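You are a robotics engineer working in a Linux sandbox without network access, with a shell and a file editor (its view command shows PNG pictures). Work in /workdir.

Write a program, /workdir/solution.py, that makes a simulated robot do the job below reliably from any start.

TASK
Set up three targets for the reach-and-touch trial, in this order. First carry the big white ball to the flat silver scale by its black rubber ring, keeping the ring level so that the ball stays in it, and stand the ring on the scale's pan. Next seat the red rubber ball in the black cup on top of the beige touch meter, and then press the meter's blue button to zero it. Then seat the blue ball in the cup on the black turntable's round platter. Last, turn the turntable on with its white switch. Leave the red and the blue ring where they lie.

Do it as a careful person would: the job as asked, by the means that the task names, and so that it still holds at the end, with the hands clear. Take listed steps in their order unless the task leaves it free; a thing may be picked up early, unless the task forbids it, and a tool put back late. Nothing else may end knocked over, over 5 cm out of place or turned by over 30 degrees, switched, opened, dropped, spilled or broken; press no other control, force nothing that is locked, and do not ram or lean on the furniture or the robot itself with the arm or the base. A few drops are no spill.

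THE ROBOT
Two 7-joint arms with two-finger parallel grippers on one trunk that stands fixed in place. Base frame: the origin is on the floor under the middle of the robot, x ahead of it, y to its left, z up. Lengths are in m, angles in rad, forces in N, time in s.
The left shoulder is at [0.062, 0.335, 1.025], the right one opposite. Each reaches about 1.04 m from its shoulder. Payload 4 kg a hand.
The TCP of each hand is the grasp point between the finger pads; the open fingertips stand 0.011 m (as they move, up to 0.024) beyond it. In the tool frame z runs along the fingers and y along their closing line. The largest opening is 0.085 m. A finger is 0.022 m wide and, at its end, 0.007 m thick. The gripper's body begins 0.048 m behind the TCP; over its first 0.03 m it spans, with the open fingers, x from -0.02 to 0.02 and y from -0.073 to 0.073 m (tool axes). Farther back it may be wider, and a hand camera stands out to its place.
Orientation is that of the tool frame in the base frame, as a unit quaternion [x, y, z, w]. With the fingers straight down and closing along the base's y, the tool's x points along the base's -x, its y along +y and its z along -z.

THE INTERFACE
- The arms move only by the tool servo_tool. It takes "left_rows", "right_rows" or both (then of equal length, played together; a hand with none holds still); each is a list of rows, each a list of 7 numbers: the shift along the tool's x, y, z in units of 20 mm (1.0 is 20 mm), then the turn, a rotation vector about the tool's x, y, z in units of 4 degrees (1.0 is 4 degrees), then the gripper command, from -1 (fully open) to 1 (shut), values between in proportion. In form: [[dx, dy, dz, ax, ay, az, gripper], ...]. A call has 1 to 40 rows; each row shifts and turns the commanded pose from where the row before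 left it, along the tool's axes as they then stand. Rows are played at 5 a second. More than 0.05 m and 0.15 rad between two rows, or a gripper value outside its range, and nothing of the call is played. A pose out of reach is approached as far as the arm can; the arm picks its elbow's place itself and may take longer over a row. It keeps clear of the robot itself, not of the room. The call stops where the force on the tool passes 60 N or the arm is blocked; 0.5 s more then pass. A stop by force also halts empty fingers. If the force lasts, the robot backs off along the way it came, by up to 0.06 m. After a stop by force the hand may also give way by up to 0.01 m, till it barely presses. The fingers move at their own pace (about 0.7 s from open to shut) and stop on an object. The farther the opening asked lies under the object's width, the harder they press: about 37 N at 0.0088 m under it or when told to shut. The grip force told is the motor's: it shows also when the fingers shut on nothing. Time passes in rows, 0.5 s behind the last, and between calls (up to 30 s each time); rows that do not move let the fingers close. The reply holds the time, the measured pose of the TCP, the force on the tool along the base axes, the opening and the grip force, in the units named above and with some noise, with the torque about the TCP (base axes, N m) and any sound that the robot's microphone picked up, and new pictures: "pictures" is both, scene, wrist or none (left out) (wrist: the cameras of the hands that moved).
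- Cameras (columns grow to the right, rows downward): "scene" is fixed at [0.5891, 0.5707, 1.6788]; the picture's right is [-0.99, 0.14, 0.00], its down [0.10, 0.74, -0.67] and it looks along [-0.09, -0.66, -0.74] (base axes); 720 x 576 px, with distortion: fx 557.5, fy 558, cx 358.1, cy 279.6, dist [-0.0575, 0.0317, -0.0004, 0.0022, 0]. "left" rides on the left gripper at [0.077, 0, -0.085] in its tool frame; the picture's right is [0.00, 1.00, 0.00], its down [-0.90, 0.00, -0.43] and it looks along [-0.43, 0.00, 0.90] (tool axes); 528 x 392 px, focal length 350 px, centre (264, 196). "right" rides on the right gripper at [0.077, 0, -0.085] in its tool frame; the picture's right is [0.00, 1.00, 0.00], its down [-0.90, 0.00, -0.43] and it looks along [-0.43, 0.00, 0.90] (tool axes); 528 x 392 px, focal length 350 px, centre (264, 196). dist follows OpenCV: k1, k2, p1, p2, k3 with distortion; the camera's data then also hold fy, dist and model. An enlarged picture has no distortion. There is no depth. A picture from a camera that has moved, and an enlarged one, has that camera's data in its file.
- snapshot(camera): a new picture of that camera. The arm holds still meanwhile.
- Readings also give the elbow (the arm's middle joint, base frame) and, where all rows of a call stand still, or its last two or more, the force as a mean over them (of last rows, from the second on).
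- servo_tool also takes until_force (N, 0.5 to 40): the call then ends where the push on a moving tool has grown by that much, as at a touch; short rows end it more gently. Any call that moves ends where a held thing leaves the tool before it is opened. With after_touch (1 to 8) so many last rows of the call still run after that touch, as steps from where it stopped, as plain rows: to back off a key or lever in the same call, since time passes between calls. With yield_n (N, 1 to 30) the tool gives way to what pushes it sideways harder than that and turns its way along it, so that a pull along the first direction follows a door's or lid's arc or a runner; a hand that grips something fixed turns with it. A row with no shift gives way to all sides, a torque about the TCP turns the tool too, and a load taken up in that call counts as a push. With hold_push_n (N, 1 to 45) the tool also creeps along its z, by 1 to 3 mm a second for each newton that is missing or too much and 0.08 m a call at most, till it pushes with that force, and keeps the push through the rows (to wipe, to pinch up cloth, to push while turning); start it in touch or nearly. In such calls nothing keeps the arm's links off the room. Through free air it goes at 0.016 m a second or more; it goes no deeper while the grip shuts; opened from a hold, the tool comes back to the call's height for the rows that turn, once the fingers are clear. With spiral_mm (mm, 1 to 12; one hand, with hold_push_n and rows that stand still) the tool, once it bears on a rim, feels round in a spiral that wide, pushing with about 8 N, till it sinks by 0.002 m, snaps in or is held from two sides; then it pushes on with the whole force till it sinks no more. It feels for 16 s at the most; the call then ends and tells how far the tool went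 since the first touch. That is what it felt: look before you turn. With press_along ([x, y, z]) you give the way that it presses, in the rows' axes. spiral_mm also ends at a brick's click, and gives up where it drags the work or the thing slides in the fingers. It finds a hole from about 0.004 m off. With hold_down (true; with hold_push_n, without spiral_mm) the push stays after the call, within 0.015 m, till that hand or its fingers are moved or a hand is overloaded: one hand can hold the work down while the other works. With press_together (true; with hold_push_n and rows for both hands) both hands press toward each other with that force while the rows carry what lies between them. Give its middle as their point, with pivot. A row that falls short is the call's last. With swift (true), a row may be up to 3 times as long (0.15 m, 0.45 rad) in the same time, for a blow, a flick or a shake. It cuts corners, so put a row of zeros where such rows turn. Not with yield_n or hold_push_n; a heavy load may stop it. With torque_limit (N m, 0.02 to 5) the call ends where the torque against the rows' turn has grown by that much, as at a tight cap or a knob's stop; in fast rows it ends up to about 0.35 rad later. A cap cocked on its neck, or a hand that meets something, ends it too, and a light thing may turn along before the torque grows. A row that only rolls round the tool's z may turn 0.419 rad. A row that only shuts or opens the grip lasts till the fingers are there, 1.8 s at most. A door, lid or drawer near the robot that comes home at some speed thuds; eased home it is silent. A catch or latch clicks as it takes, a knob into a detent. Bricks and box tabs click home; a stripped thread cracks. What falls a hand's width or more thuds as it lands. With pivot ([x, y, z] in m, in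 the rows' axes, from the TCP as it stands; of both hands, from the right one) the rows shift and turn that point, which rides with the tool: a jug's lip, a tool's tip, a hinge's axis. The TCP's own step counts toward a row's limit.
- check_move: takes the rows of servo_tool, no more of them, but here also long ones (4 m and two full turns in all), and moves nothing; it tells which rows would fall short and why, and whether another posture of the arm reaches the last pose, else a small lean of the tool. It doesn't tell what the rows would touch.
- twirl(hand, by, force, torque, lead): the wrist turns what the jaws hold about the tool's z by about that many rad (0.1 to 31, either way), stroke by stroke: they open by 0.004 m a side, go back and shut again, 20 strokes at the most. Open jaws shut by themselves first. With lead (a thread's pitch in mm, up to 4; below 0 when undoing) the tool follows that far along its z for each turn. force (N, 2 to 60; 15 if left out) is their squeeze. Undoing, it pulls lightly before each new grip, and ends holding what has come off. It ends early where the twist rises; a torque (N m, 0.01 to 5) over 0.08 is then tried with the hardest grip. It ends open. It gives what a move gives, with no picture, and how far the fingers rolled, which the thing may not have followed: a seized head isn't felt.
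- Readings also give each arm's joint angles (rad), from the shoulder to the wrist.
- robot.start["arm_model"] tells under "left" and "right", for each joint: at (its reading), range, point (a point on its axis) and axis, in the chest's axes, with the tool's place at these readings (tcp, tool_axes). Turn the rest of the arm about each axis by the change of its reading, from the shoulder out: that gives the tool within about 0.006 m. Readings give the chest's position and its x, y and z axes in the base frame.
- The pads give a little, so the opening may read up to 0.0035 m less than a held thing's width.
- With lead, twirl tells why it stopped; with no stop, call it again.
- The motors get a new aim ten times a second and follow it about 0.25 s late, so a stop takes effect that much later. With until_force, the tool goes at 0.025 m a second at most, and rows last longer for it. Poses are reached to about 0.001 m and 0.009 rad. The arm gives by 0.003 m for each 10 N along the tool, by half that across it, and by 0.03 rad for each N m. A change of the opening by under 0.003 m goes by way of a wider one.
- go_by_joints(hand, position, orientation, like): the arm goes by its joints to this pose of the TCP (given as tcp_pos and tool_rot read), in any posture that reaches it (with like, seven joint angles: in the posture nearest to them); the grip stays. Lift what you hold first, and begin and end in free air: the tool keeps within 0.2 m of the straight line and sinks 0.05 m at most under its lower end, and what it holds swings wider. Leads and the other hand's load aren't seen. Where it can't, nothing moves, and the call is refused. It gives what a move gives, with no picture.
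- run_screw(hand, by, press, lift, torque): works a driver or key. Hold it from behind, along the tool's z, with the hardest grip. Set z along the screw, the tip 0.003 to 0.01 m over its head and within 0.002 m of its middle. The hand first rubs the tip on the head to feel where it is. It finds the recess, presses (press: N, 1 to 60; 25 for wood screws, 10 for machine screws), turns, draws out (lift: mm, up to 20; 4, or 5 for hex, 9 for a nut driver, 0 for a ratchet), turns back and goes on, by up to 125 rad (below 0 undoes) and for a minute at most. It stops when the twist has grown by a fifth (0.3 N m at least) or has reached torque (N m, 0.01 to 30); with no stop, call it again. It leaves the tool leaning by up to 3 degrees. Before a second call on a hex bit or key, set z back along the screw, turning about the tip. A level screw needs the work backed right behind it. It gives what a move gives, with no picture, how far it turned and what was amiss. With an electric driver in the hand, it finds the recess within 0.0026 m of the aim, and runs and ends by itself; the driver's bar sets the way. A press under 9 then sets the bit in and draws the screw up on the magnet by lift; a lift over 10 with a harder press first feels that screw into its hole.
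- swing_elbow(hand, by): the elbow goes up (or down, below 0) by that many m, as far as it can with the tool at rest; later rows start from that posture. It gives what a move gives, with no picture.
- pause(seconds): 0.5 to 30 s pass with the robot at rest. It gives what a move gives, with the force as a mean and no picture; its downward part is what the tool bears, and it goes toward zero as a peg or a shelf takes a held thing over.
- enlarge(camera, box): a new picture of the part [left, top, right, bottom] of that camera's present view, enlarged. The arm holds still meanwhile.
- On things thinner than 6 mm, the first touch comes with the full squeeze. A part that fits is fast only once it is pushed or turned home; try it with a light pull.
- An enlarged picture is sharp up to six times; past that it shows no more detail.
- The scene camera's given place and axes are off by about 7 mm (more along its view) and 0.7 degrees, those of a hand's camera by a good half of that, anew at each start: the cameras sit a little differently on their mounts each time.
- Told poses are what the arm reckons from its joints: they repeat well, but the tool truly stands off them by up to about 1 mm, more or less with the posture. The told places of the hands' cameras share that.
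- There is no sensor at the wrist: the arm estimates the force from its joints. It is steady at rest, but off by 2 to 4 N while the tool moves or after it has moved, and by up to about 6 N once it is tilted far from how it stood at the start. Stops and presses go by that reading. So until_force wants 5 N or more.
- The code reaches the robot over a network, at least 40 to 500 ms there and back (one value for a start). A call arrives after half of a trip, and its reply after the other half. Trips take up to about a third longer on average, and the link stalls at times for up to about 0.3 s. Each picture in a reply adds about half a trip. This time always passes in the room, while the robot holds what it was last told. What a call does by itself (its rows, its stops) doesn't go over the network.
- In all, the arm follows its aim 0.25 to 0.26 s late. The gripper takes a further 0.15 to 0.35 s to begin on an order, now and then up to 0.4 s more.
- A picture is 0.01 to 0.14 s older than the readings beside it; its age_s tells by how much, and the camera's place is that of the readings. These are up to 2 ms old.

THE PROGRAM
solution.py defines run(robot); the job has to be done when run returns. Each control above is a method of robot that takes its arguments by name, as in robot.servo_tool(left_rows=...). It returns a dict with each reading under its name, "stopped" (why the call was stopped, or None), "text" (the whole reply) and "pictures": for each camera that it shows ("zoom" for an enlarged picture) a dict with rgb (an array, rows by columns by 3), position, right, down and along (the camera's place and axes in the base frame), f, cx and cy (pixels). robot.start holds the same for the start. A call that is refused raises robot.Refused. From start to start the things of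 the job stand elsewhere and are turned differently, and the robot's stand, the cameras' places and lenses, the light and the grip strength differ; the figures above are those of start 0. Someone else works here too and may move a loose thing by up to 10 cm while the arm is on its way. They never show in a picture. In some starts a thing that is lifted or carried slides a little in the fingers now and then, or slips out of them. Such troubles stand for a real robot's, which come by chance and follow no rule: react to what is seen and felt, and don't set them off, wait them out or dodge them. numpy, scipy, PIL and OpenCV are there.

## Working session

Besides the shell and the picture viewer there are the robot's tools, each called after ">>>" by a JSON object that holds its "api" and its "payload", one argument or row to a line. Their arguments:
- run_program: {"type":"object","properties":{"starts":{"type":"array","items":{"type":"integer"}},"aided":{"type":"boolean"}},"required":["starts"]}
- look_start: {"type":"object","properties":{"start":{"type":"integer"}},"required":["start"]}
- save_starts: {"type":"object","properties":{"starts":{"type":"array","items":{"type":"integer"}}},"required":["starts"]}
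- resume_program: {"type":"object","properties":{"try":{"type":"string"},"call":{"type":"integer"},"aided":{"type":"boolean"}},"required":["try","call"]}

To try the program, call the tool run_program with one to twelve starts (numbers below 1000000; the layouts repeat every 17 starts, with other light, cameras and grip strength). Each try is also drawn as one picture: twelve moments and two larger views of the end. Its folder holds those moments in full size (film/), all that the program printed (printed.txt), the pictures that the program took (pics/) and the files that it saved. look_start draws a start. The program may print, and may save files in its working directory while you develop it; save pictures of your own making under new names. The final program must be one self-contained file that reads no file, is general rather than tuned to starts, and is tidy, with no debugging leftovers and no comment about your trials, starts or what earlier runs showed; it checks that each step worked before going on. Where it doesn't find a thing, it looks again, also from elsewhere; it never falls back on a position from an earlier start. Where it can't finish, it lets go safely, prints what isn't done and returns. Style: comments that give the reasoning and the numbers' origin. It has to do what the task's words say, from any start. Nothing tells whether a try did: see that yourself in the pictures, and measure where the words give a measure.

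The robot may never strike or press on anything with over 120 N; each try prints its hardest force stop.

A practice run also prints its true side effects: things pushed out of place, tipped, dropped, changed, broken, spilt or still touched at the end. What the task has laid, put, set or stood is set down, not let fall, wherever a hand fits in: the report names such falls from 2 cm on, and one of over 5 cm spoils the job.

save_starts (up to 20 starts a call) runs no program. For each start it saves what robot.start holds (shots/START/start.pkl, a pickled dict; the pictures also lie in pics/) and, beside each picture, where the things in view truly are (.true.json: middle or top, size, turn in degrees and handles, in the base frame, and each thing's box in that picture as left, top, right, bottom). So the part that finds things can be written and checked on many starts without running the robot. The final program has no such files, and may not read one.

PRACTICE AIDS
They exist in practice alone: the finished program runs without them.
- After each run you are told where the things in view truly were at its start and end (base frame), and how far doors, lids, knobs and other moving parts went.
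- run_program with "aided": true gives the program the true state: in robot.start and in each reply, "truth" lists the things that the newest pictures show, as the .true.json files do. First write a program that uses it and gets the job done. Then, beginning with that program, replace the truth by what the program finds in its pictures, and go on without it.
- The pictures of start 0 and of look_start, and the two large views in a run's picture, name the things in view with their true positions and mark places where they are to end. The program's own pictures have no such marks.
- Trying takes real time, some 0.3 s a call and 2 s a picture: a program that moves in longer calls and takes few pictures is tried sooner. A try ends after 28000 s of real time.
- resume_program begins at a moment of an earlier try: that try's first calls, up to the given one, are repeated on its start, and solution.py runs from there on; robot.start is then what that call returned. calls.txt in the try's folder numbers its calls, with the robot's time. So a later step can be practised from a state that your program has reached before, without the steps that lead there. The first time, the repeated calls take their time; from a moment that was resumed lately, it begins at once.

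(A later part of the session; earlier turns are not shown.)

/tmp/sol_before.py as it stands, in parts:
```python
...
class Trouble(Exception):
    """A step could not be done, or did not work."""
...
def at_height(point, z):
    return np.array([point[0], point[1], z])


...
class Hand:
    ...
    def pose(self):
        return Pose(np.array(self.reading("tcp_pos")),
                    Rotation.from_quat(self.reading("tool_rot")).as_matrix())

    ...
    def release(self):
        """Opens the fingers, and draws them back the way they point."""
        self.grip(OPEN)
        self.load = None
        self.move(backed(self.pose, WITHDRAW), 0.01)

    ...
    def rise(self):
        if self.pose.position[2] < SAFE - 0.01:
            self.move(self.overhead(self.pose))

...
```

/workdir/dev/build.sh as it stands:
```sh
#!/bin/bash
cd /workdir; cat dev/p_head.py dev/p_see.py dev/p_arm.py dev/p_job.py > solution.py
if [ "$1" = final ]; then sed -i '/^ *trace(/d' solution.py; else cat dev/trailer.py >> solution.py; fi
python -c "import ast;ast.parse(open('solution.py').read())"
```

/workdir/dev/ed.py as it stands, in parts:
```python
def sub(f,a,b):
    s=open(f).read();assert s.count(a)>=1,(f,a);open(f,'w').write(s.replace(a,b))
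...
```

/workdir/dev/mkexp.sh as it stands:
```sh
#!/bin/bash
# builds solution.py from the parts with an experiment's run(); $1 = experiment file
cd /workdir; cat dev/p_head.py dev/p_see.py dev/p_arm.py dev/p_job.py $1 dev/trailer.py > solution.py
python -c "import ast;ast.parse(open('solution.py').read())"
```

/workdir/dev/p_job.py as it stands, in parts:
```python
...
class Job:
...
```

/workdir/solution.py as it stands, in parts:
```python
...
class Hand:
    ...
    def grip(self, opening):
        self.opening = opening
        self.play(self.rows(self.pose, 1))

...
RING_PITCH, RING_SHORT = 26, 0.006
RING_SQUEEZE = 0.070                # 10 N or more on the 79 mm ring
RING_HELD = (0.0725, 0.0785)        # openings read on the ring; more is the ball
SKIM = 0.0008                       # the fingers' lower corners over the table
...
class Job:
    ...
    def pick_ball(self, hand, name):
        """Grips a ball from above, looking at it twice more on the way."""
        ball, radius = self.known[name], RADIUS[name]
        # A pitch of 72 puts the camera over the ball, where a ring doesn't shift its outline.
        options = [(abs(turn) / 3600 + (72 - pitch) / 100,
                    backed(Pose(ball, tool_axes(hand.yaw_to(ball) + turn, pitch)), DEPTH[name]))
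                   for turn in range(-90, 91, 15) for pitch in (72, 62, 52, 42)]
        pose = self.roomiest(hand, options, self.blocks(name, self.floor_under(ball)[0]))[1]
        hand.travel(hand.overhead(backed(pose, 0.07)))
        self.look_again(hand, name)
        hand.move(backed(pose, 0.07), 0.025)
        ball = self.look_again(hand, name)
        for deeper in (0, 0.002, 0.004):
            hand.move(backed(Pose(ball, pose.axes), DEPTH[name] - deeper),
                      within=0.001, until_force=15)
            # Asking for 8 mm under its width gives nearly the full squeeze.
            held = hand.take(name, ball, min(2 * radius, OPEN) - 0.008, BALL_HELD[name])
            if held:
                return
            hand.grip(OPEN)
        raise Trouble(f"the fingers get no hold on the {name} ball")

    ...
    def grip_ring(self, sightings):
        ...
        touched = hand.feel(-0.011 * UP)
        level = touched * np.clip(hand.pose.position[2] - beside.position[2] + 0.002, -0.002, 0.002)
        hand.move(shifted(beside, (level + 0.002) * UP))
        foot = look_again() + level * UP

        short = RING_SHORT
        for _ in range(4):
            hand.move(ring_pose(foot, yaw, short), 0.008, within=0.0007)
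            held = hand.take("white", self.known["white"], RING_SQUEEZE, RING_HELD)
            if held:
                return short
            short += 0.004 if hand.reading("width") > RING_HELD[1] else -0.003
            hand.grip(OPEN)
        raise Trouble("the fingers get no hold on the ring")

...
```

```bash
cd /workdir && for r in 003_start11 004_start11 005_start11; do echo == $r; sed 's/ q\[.*//' runs/$r/printed.txt | cut -c1-190 | tail -45; done; echo == 007_15; sed 's/ q\[.*//' runs/007_start15/log.txt | cut -c1-150 | grep -B9 -A3 -m1 "left the tool"; echo == 015;  sed 's/ q\[.*//' runs/015_start101/log.txt | cut -c1-150 | grep -B6 -A1 "left the tool"
```

```text
== 003_start11
touch [ 0.0007  0.0001 -0.0046] [1.0, 1.0, 2.5] bow: [0.286, -0.6199, 1.2301]
right joints allow a turn about the tool's z of: [5.236, -2.967]
chest position: [-0.0001, 0.0001, 1.0247]
chest axes: [[1.0, 0.0, 0.0], [0.0, 1.0, 0.0], [0.0, 0.0, 1.0]]
stops so far: 8, the hardest at 67 N
stopped in row 14 (right hand): the force on the tool changed by as much as was asked; the commanded pose now lies on the row's line, as far along as the tool got
rest [ 0.0007  0.0001 -0.0046] [0.6, 1.1, 1.5]
right go [ 0.6724 -0.3066  0.8675] err mm [-0.6  0.1 -0.4] rot [-0.03 -0.04 -0.09] F [2.2, -0.3, 1.1] w 0.0851 t 100.2
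right go [ 0.6942 -0.2848  0.8681] err mm [ 0.3 -0.   0.7] rot [-0.03 -0.04 -0.09] F [0.9, 0.3, 1.6] w 0.0851 t 102.3
{'name': 'white ball', 'centre': [0.717, -0.261, 0.902], 'size': [0.1, 0.1, 0.1], 'yaw': -104.0, 'tilt': 25, 'foot_top_z': [0.832, 0.973]} {'name': 'rubber ball ring', 'centre': [0.717, -0.2
right grip 1 w 0.057 gf 23.6 F [-2.6, -2.1, 10.9]
{'name': 'white ball', 'centre': [0.725, -0.254, 0.904], 'size': [0.1, 0.1, 0.1], 'yaw': -106.0, 'tilt': 22, 'foot_top_z': [0.836, 0.973]} {'name': 'rubber ball ring', 'centre': [0.723, -0.2
STOP stopped in row 4 (right hand): the held thing left the tool; the commanded pose is now the measured one
right go [ 0.6942 -0.2848  0.8881] err mm [ 2.4 -1.3 -6.1] rot [-0.28  0.3  -0.16] F [2.1, -1.3, 5.1] w 0.0059 t 107.5
[-0.2, -0.5, 3.8] 0.0
{'name': 'white ball', 'centre': [0.736, -0.24, 0.906], 'size': [0.1, 0.1, 0.1], 'yaw': -95.0, 'tilt': 14, 'foot_top_z': [0.84, 0.972]} {'name': 'rubber ball ring', 'centre': [0.733, -0.244,
right go [ 0.6942 -0.2848  0.8681] err mm [ 0.1 -0.3 12. ] rot [ 0.17 -0.9  -0.04] F [-1.8, -2.9, 22.1] w 0.0 t 113.7
right grip -1 w 0.0851 gf 0.1 F [2.0, 0.7, 2.0]
right go [ 0.6589 -0.3201  0.8701] err mm [ 2.   6.5 -4.2] rot [-0.05 -0.04  0.58] F [7.3, 7.3, 14.1] w 0.0851 t 118.3
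right go [ 0.6447 -0.3343  0.9081] err mm [-3.3 -4.7 -8. ] rot [-0.25  1.14 -0.38] F [0.3, -0.1, 0.8] w 0.0851 t 119.8
{'name': 'white ball', 'centre': [0.735, -0.244, 0.902], 'size': [0.1, 0.1, 0.1], 'yaw': -110.0, 'tilt': 20, 'foot_top_z': [0.836, 0.969]} {'name': 'rubber ball ring', 'centre': [0.735, -0.2
===== 40 -0.005
right go [ 0.7082 -0.2708  0.8955] err mm [ 0.5  0.4 -0. ] rot [ 0.17  0.43 -0.1 ] F [-0.4, -0.1, 1.6] w 0.0851 t 121.8
right go [ 0.6933 -0.2857  0.8705] err mm [-0.6  0.2 -0.5] rot [-0.02 -0.31 -0.19] F [0.3, 0.3, 2.3] w 0.0851 t 123.5
STOP stopped in row 15 (right hand): the force on the tool changed by as much as was asked; the commanded pose now lies on the row's line, as far along as the tool got
touch [-0.0009 -0.0004 -0.0046] [1.2, -0.6, 2.6] elbow: [0.3021, -0.6131, 1.2199]
right joints allow a turn about the tool's z of: [5.236, -2.967]
chest position: [0.0, -0.0001, 1.0248]
chest axes: [[1.0, 0.0, 0.0], [0.0, 1.0, 0.0], [0.0, 0.0, 1.0]]
stops so far: 8, the hardest at 67 N
stopped in row 15 (right hand): the force on the tool changed by as much as was asked; the commanded pose now lies on the row's line, as far along as the tool got
rest [-0.001  -0.0002 -0.0045] [1.8, -0.5, 1.7]
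right go [ 0.6916 -0.2874  0.8675] err mm [ 0.2  0.2 -0.8] rot [-0.01 -0.2  -0.03] F [1.1, -0.3, 1.7] w 0.0851 t 130.1
right go [ 0.7211 -0.2579  0.868 ] err mm [-0.3 -0.4  0.4] rot [-0.06 -0.22 -0.17] F [0.0, 1.4, 2.2] w 0.0851 t 132.4
{'name': 'white ball', 'centre': [0.736, -0.242, 0.902], 'size': [0.1, 0.1, 0.1], 'yaw': -109.0, 'tilt': 21, 'foot_top_z': [0.836, 0.969]} {'name': 'rubber ball ring', 'centre': [0.736, -0.2
right grip 1 w 0.0738 gf 27.2 F [0.7, 0.4, 4.1]
{'name': 'white ball', 'centre': [0.739, -0.239, 0.905], 'size': [0.1, 0.1, 0.1], 'yaw': -103.0, 'tilt': 21, 'foot_top_z': [0.836, 0.973]} {'name': 'rubber ball ring', 'centre': [0.737, -0.2
right go [ 0.7211 -0.2579  0.888 ] err mm [ 0.8 -0.8 -0.5] rot [-0.21  0.28 -0.04] F [1.2, 0.2, 0.7] w 0.0738 t 137.3
[0.7, 0.5, 0.6] 0.0738
{'name': 'white ball', 'centre': [0.74, -0.24, 0.923], 'size': [0.1, 0.1, 0.1], 'yaw': -103.0, 'tilt': 21, 'foot_top_z': [0.854, 0.991]} {'name': 'rubber ball ring', 'centre': [0.738, -0.242
right go [ 0.7211 -0.2579  0.868 ] err mm [0.2 0.6 0.9] rot [ 0.03 -0.18 -0.13] F [1.0, -0.1, 4.1] w 0.0738 t 143.7
right grip -1 w 0.0851 gf 0.0 F [0.9, -0.2, 2.1]
right go [ 0.6858 -0.2932  0.87  ] err mm [-0.7  0.  -0.1] rot [ 0.22 -0.21 -0.2 ] F [1.2, 0.9, 0.2] w 0.0851 t 147.3
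right go [ 0.6716 -0.3074  0.908 ] err mm [ 1.2 -0.2  0.6] rot [-0.21  0.17  0.37] F [1.6, 0.1, 1.3] w 0.0851 t 148.8
{'name': 'white ball', 'centre': [0.738, -0.241, 0.902], 'size': [0.1, 0.1, 0.1], 'yaw': -102.0, 'tilt': 24, 'foot_top_z': [0.831, 0.974]} {'name': 'rubber ball ring', 'centre': [0.738, -0.2
== 004_start11
right grip -0.3 w 0.056 gf 0.0 F [-0.1, 1.1, 1.5]
right grip 0 w 0.0427 gf 0.0 F [0.5, 1.3, 0.9]
right grip 0.5 w 0.0206 gf 0.1 F [-0.4, 0.8, 0.7]
right grip 1 w 0.0 gf 22.6 F [0.1, 1.1, 1.0]
right grip -0.7 w 0.0728 gf 0.0 F [1.1, 0.4, 0.4]
right grip -0.8 w 0.0766 gf 0.1 F [1.0, 0.0, 1.5]
right grip -0.9 w 0.0808 gf 0.2 F [1.4, -0.3, 1.9]
right grip -0.95 w 0.0808 gf 0.0 F [1.1, -0.7, 1.4]
right grip -1 w 0.0847 gf 0.0 F [0.6, -0.4, 1.9]
===== 25 0.0 -0.75
   in ring fwd,side,up [0. 0. 0.] tilt 0 ball rel [0. 0. 0.] w 0.0847 gf 0.0 F [1.3, -0.2, 2.4] err [-0.2 -0.9 -0.1]
   shut ring fwd,side,up [0.7 0.7 0. ] tilt 0 ball rel [4.2 0.  3. ] w 0.0759 gf 6.0 F [1.2, -0.3, 0.9] err [-0.4 -0.8 -0.1]
   up ring fwd,side,up [ 0.  0. 20.] tilt 0 ball rel [4.2 0.  3. ] w 0.0759 gf 5.7 F [1.2, 0.5, 1.1] err [-0.2 -1.2 -0.5]
   end ring fwd,side,up [0.7 0.7 0. ] tilt 0 ball rel [0. 0. 0.] w 0.0851 gf 0.1 F [1.3, -0.2, 1.7] err [-0.3 -0.9 -0.5]
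===== 25 -0.006 -0.7
   in ring fwd,side,up [0. 0. 0.] tilt 0 ball rel [0. 0. 0.] w 0.0851 gf 0.2 F [1.3, 0.9, 1.8] err [-0.3 -0.5 -0.7]
   shut ring fwd,side,up [1.4 0.  0. ] tilt 0 ball rel [1.4 0.  1. ] w 0.0759 gf 10.9 F [0.0, -0.4, 2.2] err [ 0.1 -0.4 -0.2]
   up ring fwd,side,up [ 1.4  0.  20. ] tilt 0 ball rel [1.4 0.  1. ] w 0.0759 gf 11.3 F [2.0, -0.9, 1.6] err [ 0.1 -0.8 -0.4]
   end ring fwd,side,up [2.1 0.7 0. ] tilt 0 ball rel [0. 0. 0.] w 0.0851 gf 0.0 F [1.4, 1.4, 2.1] err [ 0.1 -0.6 -0.6]
===== 30 -0.004 -0.7
   in ring fwd,side,up [0. 0. 0.] tilt 0 ball rel [0. 0. 0.] w 0.0851 gf 0.0 F [0.6, 0.6, 2.0] err [ 0.3 -0.2 -0.9]
   shut ring fwd,side,up [0.7 0.7 0. ] tilt 0 ball rel [ 2.1 -0.7  3. ] w 0.0759 gf 13.7 F [0.6, 0.0, 2.3] err [-0.3 -0.3 -0.1]
   up ring fwd,side,up [ 1.4  0.  20. ] tilt 0 ball rel [2.8 0.  3. ] w 0.0759 gf 13.3 F [1.2, 0.9, 0.9] err [ 0.4 -0.1 -0.1]
   end ring fwd,side,up [0.7 0.7 0. ] tilt 0 ball rel [0. 0. 0.] w 0.0851 gf 0.1 F [1.7, 0.3, 1.2] err [-0.2 -0.2 -0.4]
===== 30 -0.01 -0.7
   in ring fwd,side,up [0. 0. 0.] tilt 0 ball rel [0. 0. 0.] w 0.0851 gf 0.1 F [1.1, 0.5, 1.1] err [-0.1 -0.7 -0.1]
   shut ring fwd,side,up [0. 0. 0.] tilt 0 ball rel [1.4 0.  2. ] w 0.0749 gf 7.2 F [0.8, 0.4, 0.9] err [ 0.5 -0.5  0.2]
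   up ring fwd,side,up [ 0.7  0.7 20. ] tilt 0 ball rel [1.4 0.  2. ] w 0.0749 gf 7.4 F [0.9, -0.5, 1.5] err [0.2 0.2 0.6]
   end ring fwd,side,up [0.7 0.7 0. ] tilt 0 ball rel [0. 0. 0.] w 0.0851 gf 0.1 F [1.5, 0.1, 2.2] err [-0.4 -0.2  0.5]
===== 36 -0.012 -0.65
   in ring fwd,side,up [0. 0. 0.] tilt 0 ball rel [0. 0. 0.] w 0.0851 gf 0.0 F [0.4, 0.7, 0.6] err [-0.2  0.1  0. ]
   shut ring fwd,side,up [0.7 0.7 0. ] tilt 0 ball rel [1.4 0.  2. ] w 0.0721 gf 4.2 F [0.5, 1.0, 2.9] err [-0.2  0.2  0.9]
STOP stopped in row 4 (right hand): the held thing left the tool; the commanded pose 
   up ring fwd,side,up [2.1 0.7 0. ] tilt 0 ball rel [5.7 0.  4. ] w 0.0703 gf 0.3 F [0.0, 0.6, 1.4] err [ 0.  -0.2  0.1]
   end ring fwd,side,up [2.1 0.7 0. ] tilt 0 ball rel [0. 0. 0.] w 0.0851 gf 0.1 F [0.6, 1.3, 1.7] err [-0.4 -0.3 -0.4]
===== 36 -0.006 -0.7
   in ring fwd,side,up [0. 0. 0.] tilt 0 ball rel [0. 0. 0.] w 0.0851 gf 0.1 F [1.2, -0.6, 2.0] err [-0.3  0.2 -0.9]
   shut ring fwd,side,up [0.7 0.7 0. ] tilt 0 ball rel [1.4 0.  2. ] w 0.0759 gf 10.7 F [0.9, 0.1, 1.7] err [-0.5 -0.2 -0.1]
   up ring fwd,side,up [ 0.7  0.7 20. ] tilt 0 ball rel [1.4 0.  2. ] w 0.0759 gf 11.0 F [1.0, -0.3, 0.9] err [-0.9 -0.4 -0.7]
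   end ring fwd,side,up [0.7 0.7 0. ] tilt 0 ball rel [0. 0. 0.] w 0.0851 gf 0.0 F [0.9, -0.5, 0.5] err [-0.8 -0.2 -0.7]
===== 25 0.006 -0.7
   in ring fwd,side,up [2.8 0.  0. ] tilt 0 ball rel [0. 0. 0.] w 0.0851 gf 0.1 F [-1.3, -0.3, 2.4] err [ 0.1 -0.1 -0.6]
   shut ring fwd,side,up [4.2 0.  0. ] tilt 0 ball rel [6.4 0.7 5. ] w 0.0735 gf 3.0 F [-0.9, -0.3, 3.5] err [-0.2 -0.6  0.2]
   up ring fwd,side,up [ 4.9  0.7 19. ] tilt 0 ball rel [6.4 0.7 5. ] w 0.0728 gf 1.0 F [0.8, -0.4, -0.3] err [-0.6  0.5 -0.5]
   end ring fwd,side,up [4.9 0.7 0. ] tilt 0 ball rel [0. 0. 0.] w 0.0847 gf 0.0 F [0.4, 0.1, 2.7] err [-0.3  0.2 -0.9]
== 005_start11
joints [-0.733, 0.813, -1.066, 1.442, -0.157, 0.45, 1.033] err [0.2 0.3 0.1] None 10.8
35 -90.0 -11.0 [(0.0731, 0.1), (0.0728, 14.0)] ring [0. 0. 0.] ball [3. 0. 2.]
35 -90.0 -8.0 [(0.0735, 0.2), (0.0735, 15.7)] ring [1. 0. 0.] ball [ 2. -0.  2.]
35 -90.0 -5.0 [(0.0752, 4.5), (0.0752, 25.7)] ring [1. 1. 0.] ball [ 4. -1.  3.]
35 -90.0 -2.0 [(0.0763, 8.0), (0.0763, 26.7)] ring [1. 0. 0.] ball [ 4. -1.  4.]
35 -90.0 1.0 [(0.0833, 23.3), (0.0833, 22.8)] ring [0. 0. 0.] ball [0. 0. 1.]
35 -90.0 4.0 [(0.0843, 26.9), (0.0843, 27.4)] ring [ 2. -0.  0.] ball [0. 0. 0.]
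42.5 -91.0 -11.0 [(0.0735, 0.3), (0.0711, 13.3)] ring [3. 0. 0.] ball [3. 0. 3.]
42.5 -91.0 -8.0 [(0.0756, 8.1), (0.0756, 26.1)] ring [0. 0. 0.] ball [3. 0. 3.]
42.5 -91.0 -5.0 [(0.0759, 7.6), (0.0759, 26.3)] ring [1. 0. 0.] ball [3. 0. 3.]
42.5 -91.0 -2.0 [(0.0759, 8.2), (0.0759, 26.5)] ring [1. 1. 0.] ball [ 5. -0.  4.]
42.5 -90.0 1.0 [(0.0759, 8.3), (0.0759, 26.6)] ring [2. 1. 1.] ball [ 5. -0.  4.]
42.5 -90.0 4.0 [(0.0851, 27.6), (0.0851, 27.9)] ring [1. 0. 0.] ball [ 1. -1.  1.]
50 -90.0 -11.0 [(0.0731, 0.2), (0.0728, 15.3)] ring [1. 1. 0.] ball [ 3. -0.  3.]
50 -90.0 -8.0 [(0.0738, 1.3), (0.0738, 16.3)] ring [ 1. -0.  0.] ball [4. 0. 3.]
50 -90.0 -5.0 [(0.0756, 5.0), (0.0756, 25.2)] ring [ 1. -0.  0.] ball [4. 0. 4.]
50 -90.0 -2.0 [(0.084, 26.3), (0.084, 26.0)] ring [0. 0. 0.] ball [0. 0. 0.]
50 -90.0 1.0 [(0.0843, 26.3), (0.0843, 27.0)] ring [ 1. -0.  0.] ball [0. 0. 0.]
50 -90.0 4.0 [(0.0851, 27.0), (0.0851, 26.9)] ring [4. 0. 0.] ball [0. 0. 1.]
57.5 -90.0 -11.0 [(0.0731, 0.3), (0.0724, 11.7)] ring [0. 0. 0.] ball [4. 0. 4.]
57.5 -90.0 -8.0 [(0.0731, 0.2), (0.0728, 14.0)] ring [2. 0. 0.] ball [ 5. -0.  4.]
57.5 -90.0 -5.0 [(0.0749, 2.7), (0.0749, 25.2)] ring [ 1. -0.  0.] ball [4. 0. 4.]
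57.5 -90.0 -2.0 [(0.0843, 27.3), (0.0843, 27.0)] ring [1. 1. 0.] ball [0. 0. 0.]
57.5 -90.0 1.0 [(0.0851, 23.5), (0.0851, 24.0)] ring [0. 0. 0.] ball [1. 1. 1.]
57.5 -90.0 4.0 [(0.0851, 23.8), (0.0851, 24.3)] ring [3. 1. 0.] ball [ 1. -1.  1.]
65 -90.0 -11.0 [(0.0731, 0.1), (0.0724, 13.8)] ring [ 0. -1.  0.] ball [4. 1. 4.]
65 -90.0 -8.0 [(0.0735, 0.2), (0.0735, 16.5)] ring [0. 0. 0.] ball [5. 0. 4.]
65 -91.0 -5.0 [(0.0735, 1.1), (0.0823, 1.1)] ring [3. 0. 0.] ball [-4.  1.  3.]
65 -92.0 -2.0 [(0.0843, 27.9), (0.0843, 27.8)] ring [2. 1. 0.] ball [0. 0. 0.]
65 -91.0 1.0 [(0.0851, 23.3), (0.0851, 24.0)] ring [ 2. -0.  0.] ball [1. 0. 1.]
65 -91.0 4.0 [(0.0851, 23.5), (0.0851, 23.8)] ring [ 4. -1.  0.] ball [1. 0. 1.]
== 007_15
MOVED bench scale pan [ 0.454 -0.176  0.868] [ 0.496 -0.227  0.873] 37.1
MOVED red ball [ 0.496 -0.312  0.88 ] [ 0.605 -0.355  0.88 ] 37.1
MOVED bench scale tare button [ 0.415 -0.287  0.869] [ 0.525 -0.341  0.87 ] 37.1
MOVED bench scale [ 0.441 -0.189  0.859] [ 0.491 -0.244  0.864] 37.1
MOVED white ball [ 0.66  -0.32   0.902] [ 0.673 -0.318  0.902] 37.1
   > stops so far: 4, the hardest at 66 N
   > stopped in row 23 (right hand): the arm was blocked (hand on something outside); the commanded pose is now the measured one
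     q [-1.096, 1.295, -1.073, 1.501, 0.063, 1.312, 2.11] elbow [0.2372, -0.6919, 1.1451] gf 0.1
right grip -0.65 w 0.0751 gf 2.8 F [-5.6, -10.5, 0.5]
STOP stopped in row 27 (right hand): the held thing left the tool; the commanded pose
right go [ 0.6492 -0.3329  0.8859] err mm [-37.4   3.4  -6.6] rot [ 0.62 -0.98 11.96] F [-1.3, -2.1, -2.5] w 0.0716 t 49.0
MOVED bench scale pan [ 0.495 -0.226  0.875] [ 0.566 -0.233  0.891] 49.0
MOVED red ball [ 0.605 -0.358  0.88 ] [ 0.696 -0.376  0.88 ] 49.0
== 015
      truth white ball [ 0.705 -0.277  0.902] -> [ 0.706 -0.274  0.904]
RING 0.006 [-0.0001 -0.0004  0.    ] 0.0745 11.6
CARRY z 0.9297070107468124
  72 servo r t193.5 p[0.693, -0.2936, 0.9293] w0.0704 g0.0 F[1.3, 0.1, 0.0]
      truth white ball [ 0.706 -0.274  0.904] -> [ 0.827 -0.158  0.9  ]
  73 servo r t194.2 p[0.6925, -0.2927, 0.9295] w0.0704 g0.1 F[1.2, 0.4, 1.1]
     > stopped in row 1 (right hand): the held thing left the tool; the commanded pose is now the measured one
      truth white ball [ 0.827 -0.158  0.9  ] -> [ 0.838 -0.161  0.9  ]
Trying to stand the white ball's ring on the scale: the right hand was stopped: stopped in row 1 (right hand): the held thing left the tool; the comma
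  74 servo r t195.8 p[0.6929, -0.2934, 0.9294] w0.0853 g0.0 F[2.0, 0.1, 0.1]
```

```bash
cd /workdir && cat dev/ed.py && cp solution.py dev/sol_020.py && grep -n "trace(" dev/p_*.py | cut -c1-170 && python - <<'E'
exec(open('dev/ed.py').read())
sub(J,'''RING_SQUEEZE = 0.070                # 10 N or more on the 79 mm ring
''','''# Openings asked: the first tries the 79 mm ring with some 10 N and can't squeeze the ball
# out if it misses; the second holds it with the full force.
RING_TRY, RING_SQUEEZE = 0.070, 0.062
''')
sub(J,'self.known["white"], RING_SQUEEZE, RING_HELD)','self.known["white"], RING_TRY, RING_HELD)')
sub(J,'''            if held:
                return short
''','''            if held:
                hand.grip(RING_SQUEEZE)
                return short
''')
E
dev/build.sh
```

```text
def sub(f,a,b):
    s=open(f).read();assert s.count(a)>=1,(f,a);open(f,'w').write(s.replace(a,b))
def cut(f,a,b,new):
    s=open(f).read();i=s.index(a);j=s.index(b,i);open(f,'w').write(s[:i]+new+s[j:])
J='/workdir/dev/p_job.py';A='/workdir/dev/p_arm.py';S='/workdir/dev/p_see.py';H='/workdir/dev/p_head.py'
dev/p_arm.py:286:        trace('CAL', fit.x[6:], fit.x[:6], round(fit.cost, 1))
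dev/p_job.py:195:        trace('ROOM', best[0], best[1].position, bearing(best[1].axes[:, 2]), room(best[1]))
dev/p_job.py:217:            trace('PICK', name, ball, hand.load.middle, hand.reading("width"), hand.reading("grasp_force"))
dev/p_job.py:241:        trace('CARRY z', z)
dev/p_job.py:254:        trace('DOWN', touched, hand.pose.position - pose.position)
dev/p_job.py:329:        trace('LEVEL', level)
dev/p_job.py:337:            trace('RING', short, hand.pose.position - ring_pose(foot, yaw, short).position, hand.reading("width"), hand.reading("grasp_force"))
dev/p_job.py:379:            trace('RINGS', ball, rings)
dev/p_job.py:419:        trace('ONPAN', support, ball - expected, ball - pan)
dev/p_job.py:451:        trace('CUP', cup, cups[0], ball - load[:3], support)
dev/p_job.py:459:        trace('SEATED', self.known[name] - goal)
dev/p_job.py:478:        trace('BUTTON', rough, buttons)
dev/p_job.py:488:        trace('PRESS', clicked, hand.pose.position - touch.position)
dev/p_job.py:501:        trace('TURNS', balls, platter)
dev/p_job.py:515:        trace('SWITCH', turntable.switch, pivot)
dev/p_job.py:525:        trace('PUSH', "click" in hand.reply["text"], hand.pose.position - ready.position)
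dev/p_see.py:309:    trace('SCALE', round(float(score), 2), middle, yaw)
```

>>> {"api": "run_program", "payload": {
  "starts": [200,101,123],
  "aided": true
}}

```text
start 200: the program ran to its end; ended at 246 s after 119 calls; force stops 0; side effects: none; picture: runs/021_start200/film.png
truly, at the start (base frame, m): rubber ball ring middle [0.71, -0.27, 0.857], turned -90.0 degrees; bench scale pan top [0.419, -0.02, 0.868], turned -90.0 degrees; red ball middle [0.52, -0.23, 0.88], turned -90.0 degrees; touch meter seat top [0.76, -0.02, 0.917], turned -90.0 degrees; zero button middle [0.629, -0.065, 0.909], slid to -0.0 (shut 0.0, open 0.004); blue ball middle [0.48, 0.23, 0.878], turned -90.0 degrees; turntable cup top [0.775, 0.195, 0.914], turned -90.0 degrees; turntable switch middle [0.622, 0.32, 0.905], turned to -25.0 degrees (shut -25.0, open 25.0); rubber ball ring middle [0.48, 0.23, 0.857], turned -90.0 degrees; bench scale tare button middle [0.315, -0.075, 0.869], slid to -0.0 (shut 0.0, open 0.002); rubber ball ring middle [0.52, -0.23, 0.857], turned -90.0 degrees; bench scale middle [0.401, -0.02, 0.859], turned -90.0 degrees; speed dial middle [0.628, 0.17, 0.91], turned to -50.0 degrees (shut -50.0, open 50.0); touch meter switch middle [0.633, 0.028, 0.91], turned to 25.0 degrees (shut -25.0, open 25.0); white ball middle [0.71, -0.27, 0.902], turned -90.0 degrees; touch probe middle [0.391, 0.489, 0.86], turned -90.0 degrees
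truly, at the end (base frame, m): rubber ball ring middle [0.418, -0.018, 0.875], turned -52.0 degrees; red ball middle [0.76, -0.022, 0.947], turned -79.0 degrees; touch meter seat top [0.76, -0.02, 0.917], turned -90.0 degrees; zero button middle [0.629, -0.065, 0.909], slid to -0.0 (shut 0.0, open 0.004); blue ball middle [0.802, 0.275, 0.941], turned 55.0 degrees; turntable cup top [0.802, 0.276, 0.914], turned 53.0 degrees; turntable switch middle [0.632, 0.32, 0.905], turned to 25.0 degrees (shut -25.0, open 25.0); roll timer switch middle [0.723, 0.505, 0.9], turned to -25.0 degrees (shut -25.0, open 25.0); reset button middle [0.73, 0.435, 0.899], slid to -0.0 (shut 0.0, open 0.004); touch probe middle [0.391, 0.489, 0.86], turned -90.0 degrees; rubber ball ring middle [0.52, -0.23, 0.857], turned -90.0 degrees; rubber ball ring middle [0.48, 0.23, 0.857], turned -90.0 degrees; speed dial middle [0.628, 0.17, 0.91], turned to -50.0 degrees (shut -50.0, open 50.0); turntable platter middle [0.78, 0.246, 0.906], turned to 862.9 degrees (shut 0.0, open 360.0)
truly, parts that move: zero button slides from 0 (shut) to 4 (open) mm: -0 at the start, -0 to 3.7 on the way, -0 at the end; turntable switch turns from -25 (shut) to 25 (open) degrees: -25 at the start, -25 to 25 on the way, 25 at the end; bench scale tare button slides from 0 (shut) to 2 (open) mm: -0 at the start, -0 to -0 on the way, -0 at the end; speed dial turns from -50 (shut) to 50 (open) degrees: -50 at the start, -50 to -50 on the way, -50 at the end; touch meter switch turns from -25 (shut) to 25 (open) degrees: 25 at the start, 25 to 25 on the way, 25 at the end; turntable platter turns from 0 (shut) to 360 (open) degrees: 0 at the start, 0 to 862.9 on the way, 862.9 at the end; touch meter cup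 slides from -1 (shut) to 6 (open) mm: 0 at the start, 0 to 2.2 on the way, 0.8 at the end; reset button slides from 0 (shut) to 4 (open) mm: -0 at the start, -0 to -0 on the way, -0 at the end

start 101: the program ran to its end; ended at 228 s after 121 calls; force stops 0; side effects: none; picture: runs/021_start101/film.png
truly, at the start (base frame, m): rubber ball ring middle [0.71, -0.27, 0.857], turned -90.0 degrees; bench scale pan top [0.488, -0.083, 0.868], turned -90.0 degrees; red ball middle [0.52, -0.23, 0.88], turned -90.0 degrees; touch meter seat top [0.76, -0.02, 0.917], turned -90.0 degrees; zero button middle [0.629, -0.065, 0.909], slid to -0.0 (shut 0.0, open 0.004); blue ball middle [0.48, 0.23, 0.878], turned -90.0 degrees; turntable cup top [0.775, 0.195, 0.914], turned -90.0 degrees; turntable switch middle [0.622, 0.32, 0.905], turned to -25.0 degrees (shut -25.0, open 25.0); rubber ball ring middle [0.48, 0.23, 0.857], turned -90.0 degrees; speed dial middle [0.628, 0.17, 0.91], turned to -50.0 degrees (shut -50.0, open 50.0); touch meter switch middle [0.633, 0.028, 0.91], turned to 25.0 degrees (shut -25.0, open 25.0); bench scale middle [0.47, -0.083, 0.859], turned -90.0 degrees
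truly, at the end (base frame, m): rubber ball ring middle [0.487, -0.083, 0.875], turned -75.0 degrees; red ball middle [0.759, -0.02, 0.947], turned -109.0 degrees; touch meter seat top [0.76, -0.02, 0.917], turned -90.0 degrees; zero button middle [0.629, -0.065, 0.909], slid to -0.0 (shut 0.0, open 0.004); blue ball middle [0.795, 0.2, 0.941], turned -60.0 degrees; turntable cup top [0.796, 0.2, 0.914], turned -62.0 degrees; turntable switch middle [0.632, 0.32, 0.905], turned to 25.0 degrees (shut -25.0, open 25.0); touch probe middle [0.46, 0.426, 0.86], turned -90.0 degrees; roll timer switch middle [0.723, 0.505, 0.9], turned to -25.0 degrees (shut -25.0, open 25.0); reset button middle [0.73, 0.435, 0.899], slid to -0.0 (shut 0.0, open 0.004); rubber ball ring middle [0.52, -0.23, 0.857], turned -90.0 degrees; rubber ball ring middle [0.48, 0.23, 0.857], turned -90.0 degrees; speed dial middle [0.628, 0.17, 0.91], turned to -50.0 degrees (shut -50.0, open 50.0); turntable platter middle [0.779, 0.233, 0.906], turned to 747.6 degrees (shut 0.0, open 360.0); white ball middle [0.487, -0.083, 0.92], turned -80.0 degrees
truly, parts that move: zero button slides from 0 (shut) to 4 (open) mm: -0 at the start, -0 to 4 on the way, -0 at the end; turntable switch turns from -25 (shut) to 25 (open) degrees: -25 at the start, -25 to 25 on the way, 25 at the end; speed dial turns from -50 (shut) to 50 (open) degrees: -50 at the start, -50 to -50 on the way, -50 at the end; touch meter switch turns from -25 (shut) to 25 (open) degrees: 25 at the start, 25 to 25 on the way, 25 at the end; turntable platter turns from 0 (shut) to 360 (open) degrees: 0 at the start, 0 to 747.6 on the way, 747.6 at the end; touch meter cup slides from -1 (shut) to 6 (open) mm: 0 at the start,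 0 to 1.9 on the way, 0.8 at the end; reset button slides from 0 (shut) to 4 (open) mm: -0 at the start, -0 to -0 on the way, -0 at the end; bench scale tare button slides from 0 (shut) to 2 (open) mm: -0 at the start, -0 to -0 on the way, -0 at the end

start 123: the program ran to its end; ended at 237 s after 123 calls; force stops 0; side effects: none; picture: runs/021_start123/film.png
truly, at the start (base frame, m): rubber ball ring middle [0.71, -0.32, 0.857], turned -90.0 degrees; bench scale pan top [0.488, -0.14, 0.868], turned -90.0 degrees; red ball middle [0.52, -0.28, 0.88], turned -90.0 degrees; touch meter seat top [0.76, -0.07, 0.917], turned -90.0 degrees; zero button middle [0.629, -0.115, 0.909], slid to -0.0 (shut 0.0, open 0.004); blue ball middle [0.48, 0.18, 0.878], turned -90.0 degrees; turntable cup top [0.775, 0.145, 0.914], turned -90.0 degrees; turntable switch middle [0.622, 0.27, 0.905], turned to -25.0 degrees (shut -25.0, open 25.0); rubber ball ring middle [0.48, 0.18, 0.857], turned -90.0 degrees; speed dial middle [0.628, 0.12, 0.91], turned to -50.0 degrees (shut -50.0, open 50.0); touch meter switch middle [0.633, -0.022, 0.91], turned to 25.0 degrees (shut -25.0, open 25.0)
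truly, at the end (base frame, m): rubber ball ring middle [0.492, -0.141, 0.875], turned -80.0 degrees; red ball middle [0.76, -0.07, 0.947], turned -121.0 degrees; touch meter seat top [0.76, -0.07, 0.917], turned -90.0 degrees; zero button middle [0.629, -0.115, 0.909], slid to -0.0 (shut 0.0, open 0.004); blue ball middle [0.82, 0.192, 0.941], turned 12.0 degrees; turntable cup top [0.82, 0.195, 0.914], turned 7.0 degrees; turntable switch middle [0.632, 0.27, 0.905], turned to 25.0 degrees (shut -25.0, open 25.0); roll timer switch middle [0.723, 0.455, 0.9], turned to -25.0 degrees (shut -25.0, open 25.0); touch probe middle [0.46, 0.369, 0.86], turned -90.0 degrees; reset button middle [0.73, 0.385, 0.899], slid to -0.0 (shut 0.0, open 0.004); rubber ball ring middle [0.52, -0.28, 0.857], turned -90.0 degrees; white ball middle [0.492, -0.141, 0.92], turned -85.0 degrees; speed dial middle [0.628, 0.12, 0.91], turned to -50.0 degrees (shut -50.0, open 50.0); turntable platter middle [0.783, 0.191, 0.906], turned to 816.9 degrees (shut 0.0, open 360.0); bench scale middle [0.47, -0.14, 0.859], turned -90.0 degrees
truly, parts that move: zero button slides from 0 (shut) to 4 (open) mm: -0 at the start, -0 to 4 on the way, -0 at the end; turntable switch turns from -25 (shut) to 25 (open) degrees: -25 at the start, -25 to 25 on the way, 25 at the end; speed dial turns from -50 (shut) to 50 (open) degrees: -50 at the start, -50 to -50 on the way, -50 at the end; touch meter switch turns from -25 (shut) to 25 (open) degrees: 25 at the start, 25 to 25 on the way, 25 at the end; turntable platter turns from 0 (shut) to 360 (open) degrees: 0 at the start, -0.3 to 816.9 on the way, 816.9 at the end; touch meter cup slides from -1 (shut) to 6 (open) mm: 0 at the start, 0 to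 2.1 on the way, 0.8 at the end; reset button slides from 0 (shut) to 4 (open) mm: -0 at the start, -0 to -0 on the way, -0 at the end; roll timer switch turns from -25 (shut) to 25 (open) degrees: -25 at the start, -25 to -25 on the way, -25 at the end
```

```bash
cd /workdir; for r in 200 101 123; do echo == $r; sed 's/ q\[.*//' runs/021_start$r/log.txt | cut -c1-150 | sed -n '/^RING/,/^ONPAN/p' | grep -v snapshot;  grep -E "^(CUP|DOWN|PICK)" runs/021_start$r/log.txt | cut -c1-150; done
```

```text
== 200
RING 0.006 [ 0.0001 -0.      0.0002] 0.0748 16.6
  38 servo r t92.8 p[0.6998, -0.2877, 0.867] w0.0748 g32.3 F[-1.0, 0.5, -0.6]
CARRY z 0.9347070107468124
  39 servo r t94.8 p[0.7, -0.2875, 0.9343] w0.0739 g30.3 F[-0.3, 1.9, -2.5]
      truth white ball [ 0.713 -0.268  0.905] -> [ 0.714 -0.266  0.972]
  40 servo r t99.3 p[0.4191, -0.0394, 0.9332] w0.0739 g29.5 F[3.1, 0.5, -2.4]
      truth white ball [ 0.714 -0.266  0.972] -> [ 0.416 -0.014  0.971]
SCALE 0.78 [ 0.4004 -0.0195  0.868 ] 0
  42 servo r t101.2 p[0.4202, -0.0395, 0.9045] w0.0739 g30.3 F[2.2, 1.0, -1.6]
      truth white ball [ 0.416 -0.014  0.971] -> [ 0.417 -0.014  0.942]
SCALE 0.77 [ 0.3984 -0.0195  0.868 ] 0
  44 servo r t102.8 p[0.42, -0.0398, 0.8985] w0.0739 g29.9 F[1.4, 1.2, -1.8]
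      truth white ball [ 0.417 -0.014  0.942] -> [ 0.418 -0.015  0.936]
  45 servo r t106.9 p[0.4204, -0.0402, 0.8858] w0.0739 g29.8 F[1.9, 0.7, 0.1]
     > stopped in row 18 (right hand): the force on the tool changed by as much as was asked; the commanded pose now lies on the row's line, as far al
      truth white ball [ 0.418 -0.015  0.936] -> [ 0.418 -0.015  0.923]
DOWN True [ 0.0002 -0.0009  0.0011]
  46 servo r t108.2 p[0.4204, -0.0402, 0.8858] w0.0853 g0.0 F[1.8, 1.1, -0.6]
      truth white ball [ 0.418 -0.015  0.923] -> [ 0.418 -0.018  0.92 ]
  47 servo r t109.8 p[0.4236, -0.0802, 0.9054] w0.0853 g0.0 F[1.5, 1.1, -1.5]
  48 servo r t112.0 p[0.4226, -0.0801, 1.0898] w0.0853 g0.1 F[0.9, 0.5, -2.1]
SCALE 0.83 [ 0.4004 -0.0215  0.868 ] 0
ONPAN 0.9027777777777778 [-0.0011  0.0001 -0.0012] [-0.0011  0.0021  0.0508]
DOWN True [ 0.0002 -0.0009  0.0011]
PICK red [ 0.5215 -0.2305  0.88  ] [-0.0001 -0.0002  0.011 ] 0.0596 26.7
CUP [ 0.7626 -0.0221  0.925 ] [ 0.7619 -0.0204  0.925 ] [-0.0001 -0.0008 -0.0021] 0.8636363636363636
DOWN True [-0.0001 -0.0012 -0.0007]
PICK blue [0.4786 0.2288 0.878 ] [-0.0003  0.0001  0.011 ] 0.0556 27.1
CUP [0.7769 0.1939 0.922 ] [0.7737 0.1932 0.922 ] [-0.005   0.0006 -0.0037] 0.8333333333333334
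DOWN True [0.0004 0.0008 0.0015]
== 101
RING 0.006 [ 0.0001 -0.0003  0.0002] 0.0748 10.5
  39 servo r t84.4 p[0.6982, -0.2868, 0.867] w0.0748 g26.7 F[1.9, 0.2, 0.3]
CARRY z 0.9297070107468124
  40 servo r t86.5 p[0.6985, -0.2864, 0.9298] w0.0748 g26.9 F[1.1, 0.5, -1.1]
      truth white ball [ 0.712 -0.267  0.905] -> [ 0.712 -0.267  0.967]
  41 servo r t90.0 p[0.4799, -0.1017, 0.929] w0.0748 g26.4 F[2.1, 0.1, -0.4]
      truth white ball [ 0.712 -0.267  0.967] -> [ 0.488 -0.079  0.967]
SCALE 0.69 [ 0.4665 -0.0828  0.868 ] 0
  43 servo r t91.8 p[0.4791, -0.1013, 0.9054] w0.0748 g26.8 F[0.8, -0.3, 0.7]
      truth white ball [ 0.488 -0.079  0.967] -> [ 0.488 -0.079  0.943]
SCALE 0.74 [ 0.4665 -0.0828  0.868 ] -2
  45 servo r t93.2 p[0.4801, -0.1027, 0.8972] w0.0748 g26.4 F[2.2, 0.9, -0.1]
      truth white ball [ 0.488 -0.079  0.943] -> [ 0.488 -0.08   0.935]
  46 servo r t97.0 p[0.48, -0.1026, 0.8849] w0.0748 g26.5 F[1.7, 0.1, 1.6]
     > stopped in row 16 (right hand): the force on the tool changed by as much as was asked; the commanded pose now lies on the row's line, as far al
      truth white ball [ 0.488 -0.08   0.935] -> [ 0.488 -0.08   0.923]
DOWN True [ 0.0003 -0.0005  0.0002]
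  47 servo r t98.1 p[0.48, -0.1026, 0.8849] w0.0853 g0.0 F[2.0, 0.3, 0.4]
      truth white ball [ 0.488 -0.08   0.923] -> [ 0.487 -0.083  0.92 ]
  48 servo r t99.7 p[0.4656, -0.1408, 0.9051] w0.0853 g0.1 F[2.2, 0.4, -0.1]
  49 servo r t101.7 p[0.4662, -0.1416, 1.09] w0.0853 g0.1 F[1.2, 0.0, -1.2]
SCALE 0.82 [ 0.4685 -0.0828  0.868 ] -2
ONPAN 0.8888888888888888 [-0.0004 -0.0023 -0.0029] [-0.0004 -0.0023  0.0491]
DOWN True [ 0.0003 -0.0005  0.0002]
PICK red [ 0.5194 -0.2301  0.88  ] [-0.0001  0.0001  0.011 ] 0.0595 22.4
CUP [ 0.7583 -0.023   0.925 ] [ 0.7598 -0.0196  0.925 ] [-0.0089 -0.0036 -0.0066] 0.8769230769230769
DOWN True [-0.      0.0006  0.0027]
PICK blue [0.4784 0.2298 0.878 ] [-0.     -0.      0.0111] 0.0558 21.4
CUP [0.7738 0.1919 0.922 ] [0.7733 0.1952 0.922 ] [-0.0005  0.0007 -0.0063] 0.7222222222222222
DOWN True [0.0015 0.0003 0.0004]
== 123
RING 0.006 [-0.0008 -0.0001 -0.0004] 0.0748 14.7
  39 servo r t88.8 p[0.696, -0.3358, 0.8668] w0.0744 g39.6 F[0.0, 2.3, -3.5]
CARRY z 0.9297070107468124
  40 servo r t90.8 p[0.6963, -0.3359, 0.93] w0.0744 g40.0 F[0.7, 2.7, -4.0]
      truth white ball [ 0.711 -0.316  0.905] -> [ 0.711 -0.316  0.968]
  41 servo r t94.2 p[0.4808, -0.1596, 0.9291] w0.0744 g39.6 F[1.5, 2.3, -3.3]
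      truth white ball [ 0.711 -0.316  0.968] -> [ 0.492 -0.137  0.967]
SCALE 0.65 [ 0.4697 -0.1418  0.868 ] -2
  43 servo r t96.0 p[0.4811, -0.1598, 0.9051] w0.0744 g40.1 F[1.2, 2.9, -4.5]
      truth white ball [ 0.492 -0.137  0.967] -> [ 0.492 -0.138  0.943]
SCALE 0.73 [ 0.4697 -0.1398  0.868 ] 0
  45 servo r t97.3 p[0.4816, -0.1599, 0.8978] w0.0744 g39.9 F[1.7, 3.0, -2.8]
      truth white ball [ 0.492 -0.138  0.943] -> [ 0.493 -0.138  0.936]
  46 servo r t101.4 p[0.4817, -0.1607, 0.8846] w0.0744 g39.4 F[0.4, 2.6, -1.8]
     > stopped in row 18 (right hand): the force on the tool changed by as much as was asked; the commanded pose now lies on the row's line, as far al
      truth white ball [ 0.493 -0.138  0.936] -> [ 0.493 -0.139  0.923]
DOWN True [ 0.0004 -0.0008 -0.0001]
  47 servo r t102.6 p[0.4817, -0.1606, 0.8846] w0.0852 g0.2 F[0.6, 2.5, -2.3]
      truth white ball [ 0.493 -0.139  0.923] -> [ 0.492 -0.141  0.92 ]
  48 servo r t104.2 p[0.4651, -0.1979, 0.9045] w0.0852 g0.0 F[0.7, 2.7, -3.2]
  49 servo r t106.9 p[0.4652, -0.1963, 1.0888] w0.0852 g0.1 F[0.1, 2.6, -3.0]
SCALE 0.81 [ 0.4717 -0.1418  0.868 ] 0
ONPAN 0.9027777777777778 [ 0.0035 -0.0027 -0.0034] [ 0.0035 -0.0027  0.0486]
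DOWN True [ 0.0004 -0.0008 -0.0001]
PICK red [ 0.5179 -0.279   0.88  ] [0.0003 0.0002 0.0108] 0.0595 28.7
CUP [ 0.7593 -0.0662  0.925 ] [ 0.7589 -0.0694  0.925 ] [-0.0007  0.0012 -0.0017] 0.8955223880597015
DOWN True [ 0.0007  0.0006 -0.0011]
PICK blue [0.4798 0.1805 0.878 ] [ 0.0001 -0.0003  0.0101] 0.0556 25.3
CUP [0.7746 0.1388 0.922 ] [0.7741 0.1464 0.922 ] [-0.0056  0.0016 -0.01  ] 0.8787878787878788
DOWN True [-0.0005  0.0002  0.0032]
```

```bash
cd /workdir && cat > dev/x4.py <<'E'

_find = Job.find_things
def _pre(self):
    # takes up the state after the real slip of try 020_start200
    self.ring = self.right.pose.position
    self.right.release(); self.right.rise()
    _find(self)
    self.known['white'] = at_height(self.ring, 0.902)
Job.find_things = _pre
TRIES = 2
def _stop(self): raise Trouble('end of experiment')
Job.seat_red_ball = _stop
E
dev/mkexp.sh dev/x4.py
```

```text
(no output)
```

>>> {"api": "resume_program", "payload": {
  "try": "020_start200",
  "call": 39,
  "aided": true
}}

```text
start 200: the program ran to its end; ended at 211 s after 71 calls; force stops 0; side effects: ball ring was dropped, not set down; rubber ball ring was let fall 6 cm into its place; picture: runs/022_start200/film.png
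truly, at the start (base frame, m): rubber ball ring middle [0.71, -0.27, 0.857], turned -90.0 degrees; bench scale pan top [0.419, -0.02, 0.868], turned -90.0 degrees; red ball middle [0.52, -0.23, 0.88], turned -90.0 degrees; touch meter seat top [0.76, -0.02, 0.917], turned -90.0 degrees; zero button middle [0.629, -0.065, 0.909], slid to -0.0 (shut 0.0, open 0.004); blue ball middle [0.48, 0.23, 0.878], turned -90.0 degrees; turntable cup top [0.775, 0.195, 0.914], turned -90.0 degrees; turntable switch middle [0.622, 0.32, 0.905], turned to -25.0 degrees (shut -25.0, open 25.0); rubber ball ring middle [0.48, 0.23, 0.857], turned -90.0 degrees; bench scale tare button middle [0.315, -0.075, 0.869], slid to -0.0 (shut 0.0, open 0.002); rubber ball ring middle [0.52, -0.23, 0.857], turned -90.0 degrees; bench scale middle [0.401, -0.02, 0.859], turned -90.0 degrees; speed dial middle [0.628, 0.17, 0.91], turned to -50.0 degrees (shut -50.0, open 50.0); touch meter switch middle [0.633, 0.028, 0.91], turned to 25.0 degrees (shut -25.0, open 25.0); white ball middle [0.71, -0.27, 0.902], turned -90.0 degrees; touch probe middle [0.391, 0.489, 0.86], turned -90.0 degrees
truly, at the end (base frame, m): rubber ball ring middle [0.665, -0.25, 0.857], turned -94.0 degrees; bench scale pan top [0.419, -0.02, 0.868], turned -90.0 degrees; red ball middle [0.52, -0.23, 0.88], turned -90.0 degrees; touch meter seat top [0.76, -0.02, 0.917], turned -90.0 degrees; zero button middle [0.629, -0.065, 0.909], slid to -0.0 (shut 0.0, open 0.004); blue ball middle [0.48, 0.23, 0.878], turned -90.0 degrees; turntable cup top [0.775, 0.195, 0.914], turned -90.0 degrees; turntable switch middle [0.622, 0.32, 0.905], turned to -25.0 degrees (shut -25.0, open 25.0); white ball middle [0.716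, -0.168, 0.9], turned 47.0 degrees; touch meter cup middle [0.76, -0.02, 0.92], slid to 0.0 (shut -0.001, open 0.006); touch meter switch middle [0.633, 0.028, 0.91], turned to 25.0 degrees (shut -25.0, open 25.0); rubber ball ring middle [0.52, -0.23, 0.857], turned -90.0 degrees; touch probe middle [0.391, 0.489, 0.86], turned -90.0 degrees; rubber ball ring middle [0.48, 0.23, 0.857], turned -90.0 degrees; lens cap middle [0.92, 0.055, 0.902], turned -88.0 degrees; touch meter cord middle [0.945, -0.025, 0.859]
truly, parts that move: zero button slides from 0 (shut) to 4 (open) mm: -0 at the start, -0 to -0 on the way, -0 at the end; turntable switch turns from -25 (shut) to 25 (open) degrees: -25 at the start, -25 to -25 on the way, -25 at the end; bench scale tare button slides from 0 (shut) to 2 (open) mm: -0 at the start, -0 to -0 on the way, -0 at the end; speed dial turns from -50 (shut) to 50 (open) degrees: -50 at the start, -50 to -50 on the way, -50 at the end; touch meter switch turns from -25 (shut) to 25 (open) degrees: 25 at the start, 25 to 25 on the way, 25 at the end; turntable platter turns from 0 (shut) to 360 (open) degrees: 0 at the start, 0 to 0 on the way, 0 at the end; touch meter cup slides from -1 (shut) to 6 (open) mm: 0 at the start, 0 to 0 on the way, 0 at the end
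Trying to stand the white ball's ring on the scale: the right hand was stopped: stopped in row 4 (right hand): the held thing left the tool; the commanded pose is now the measured one
Trying to stand the white ball's ring on the scale: the right hand was stopped: stopped in row 4 (right hand): the held thing left the tool; the commanded pose is now the measured one
Not done: stand the white ball's ring on the scale; seat the red ball on the meter; zero the meter; seat the blue ball on the turntable; switch the turntable on
```

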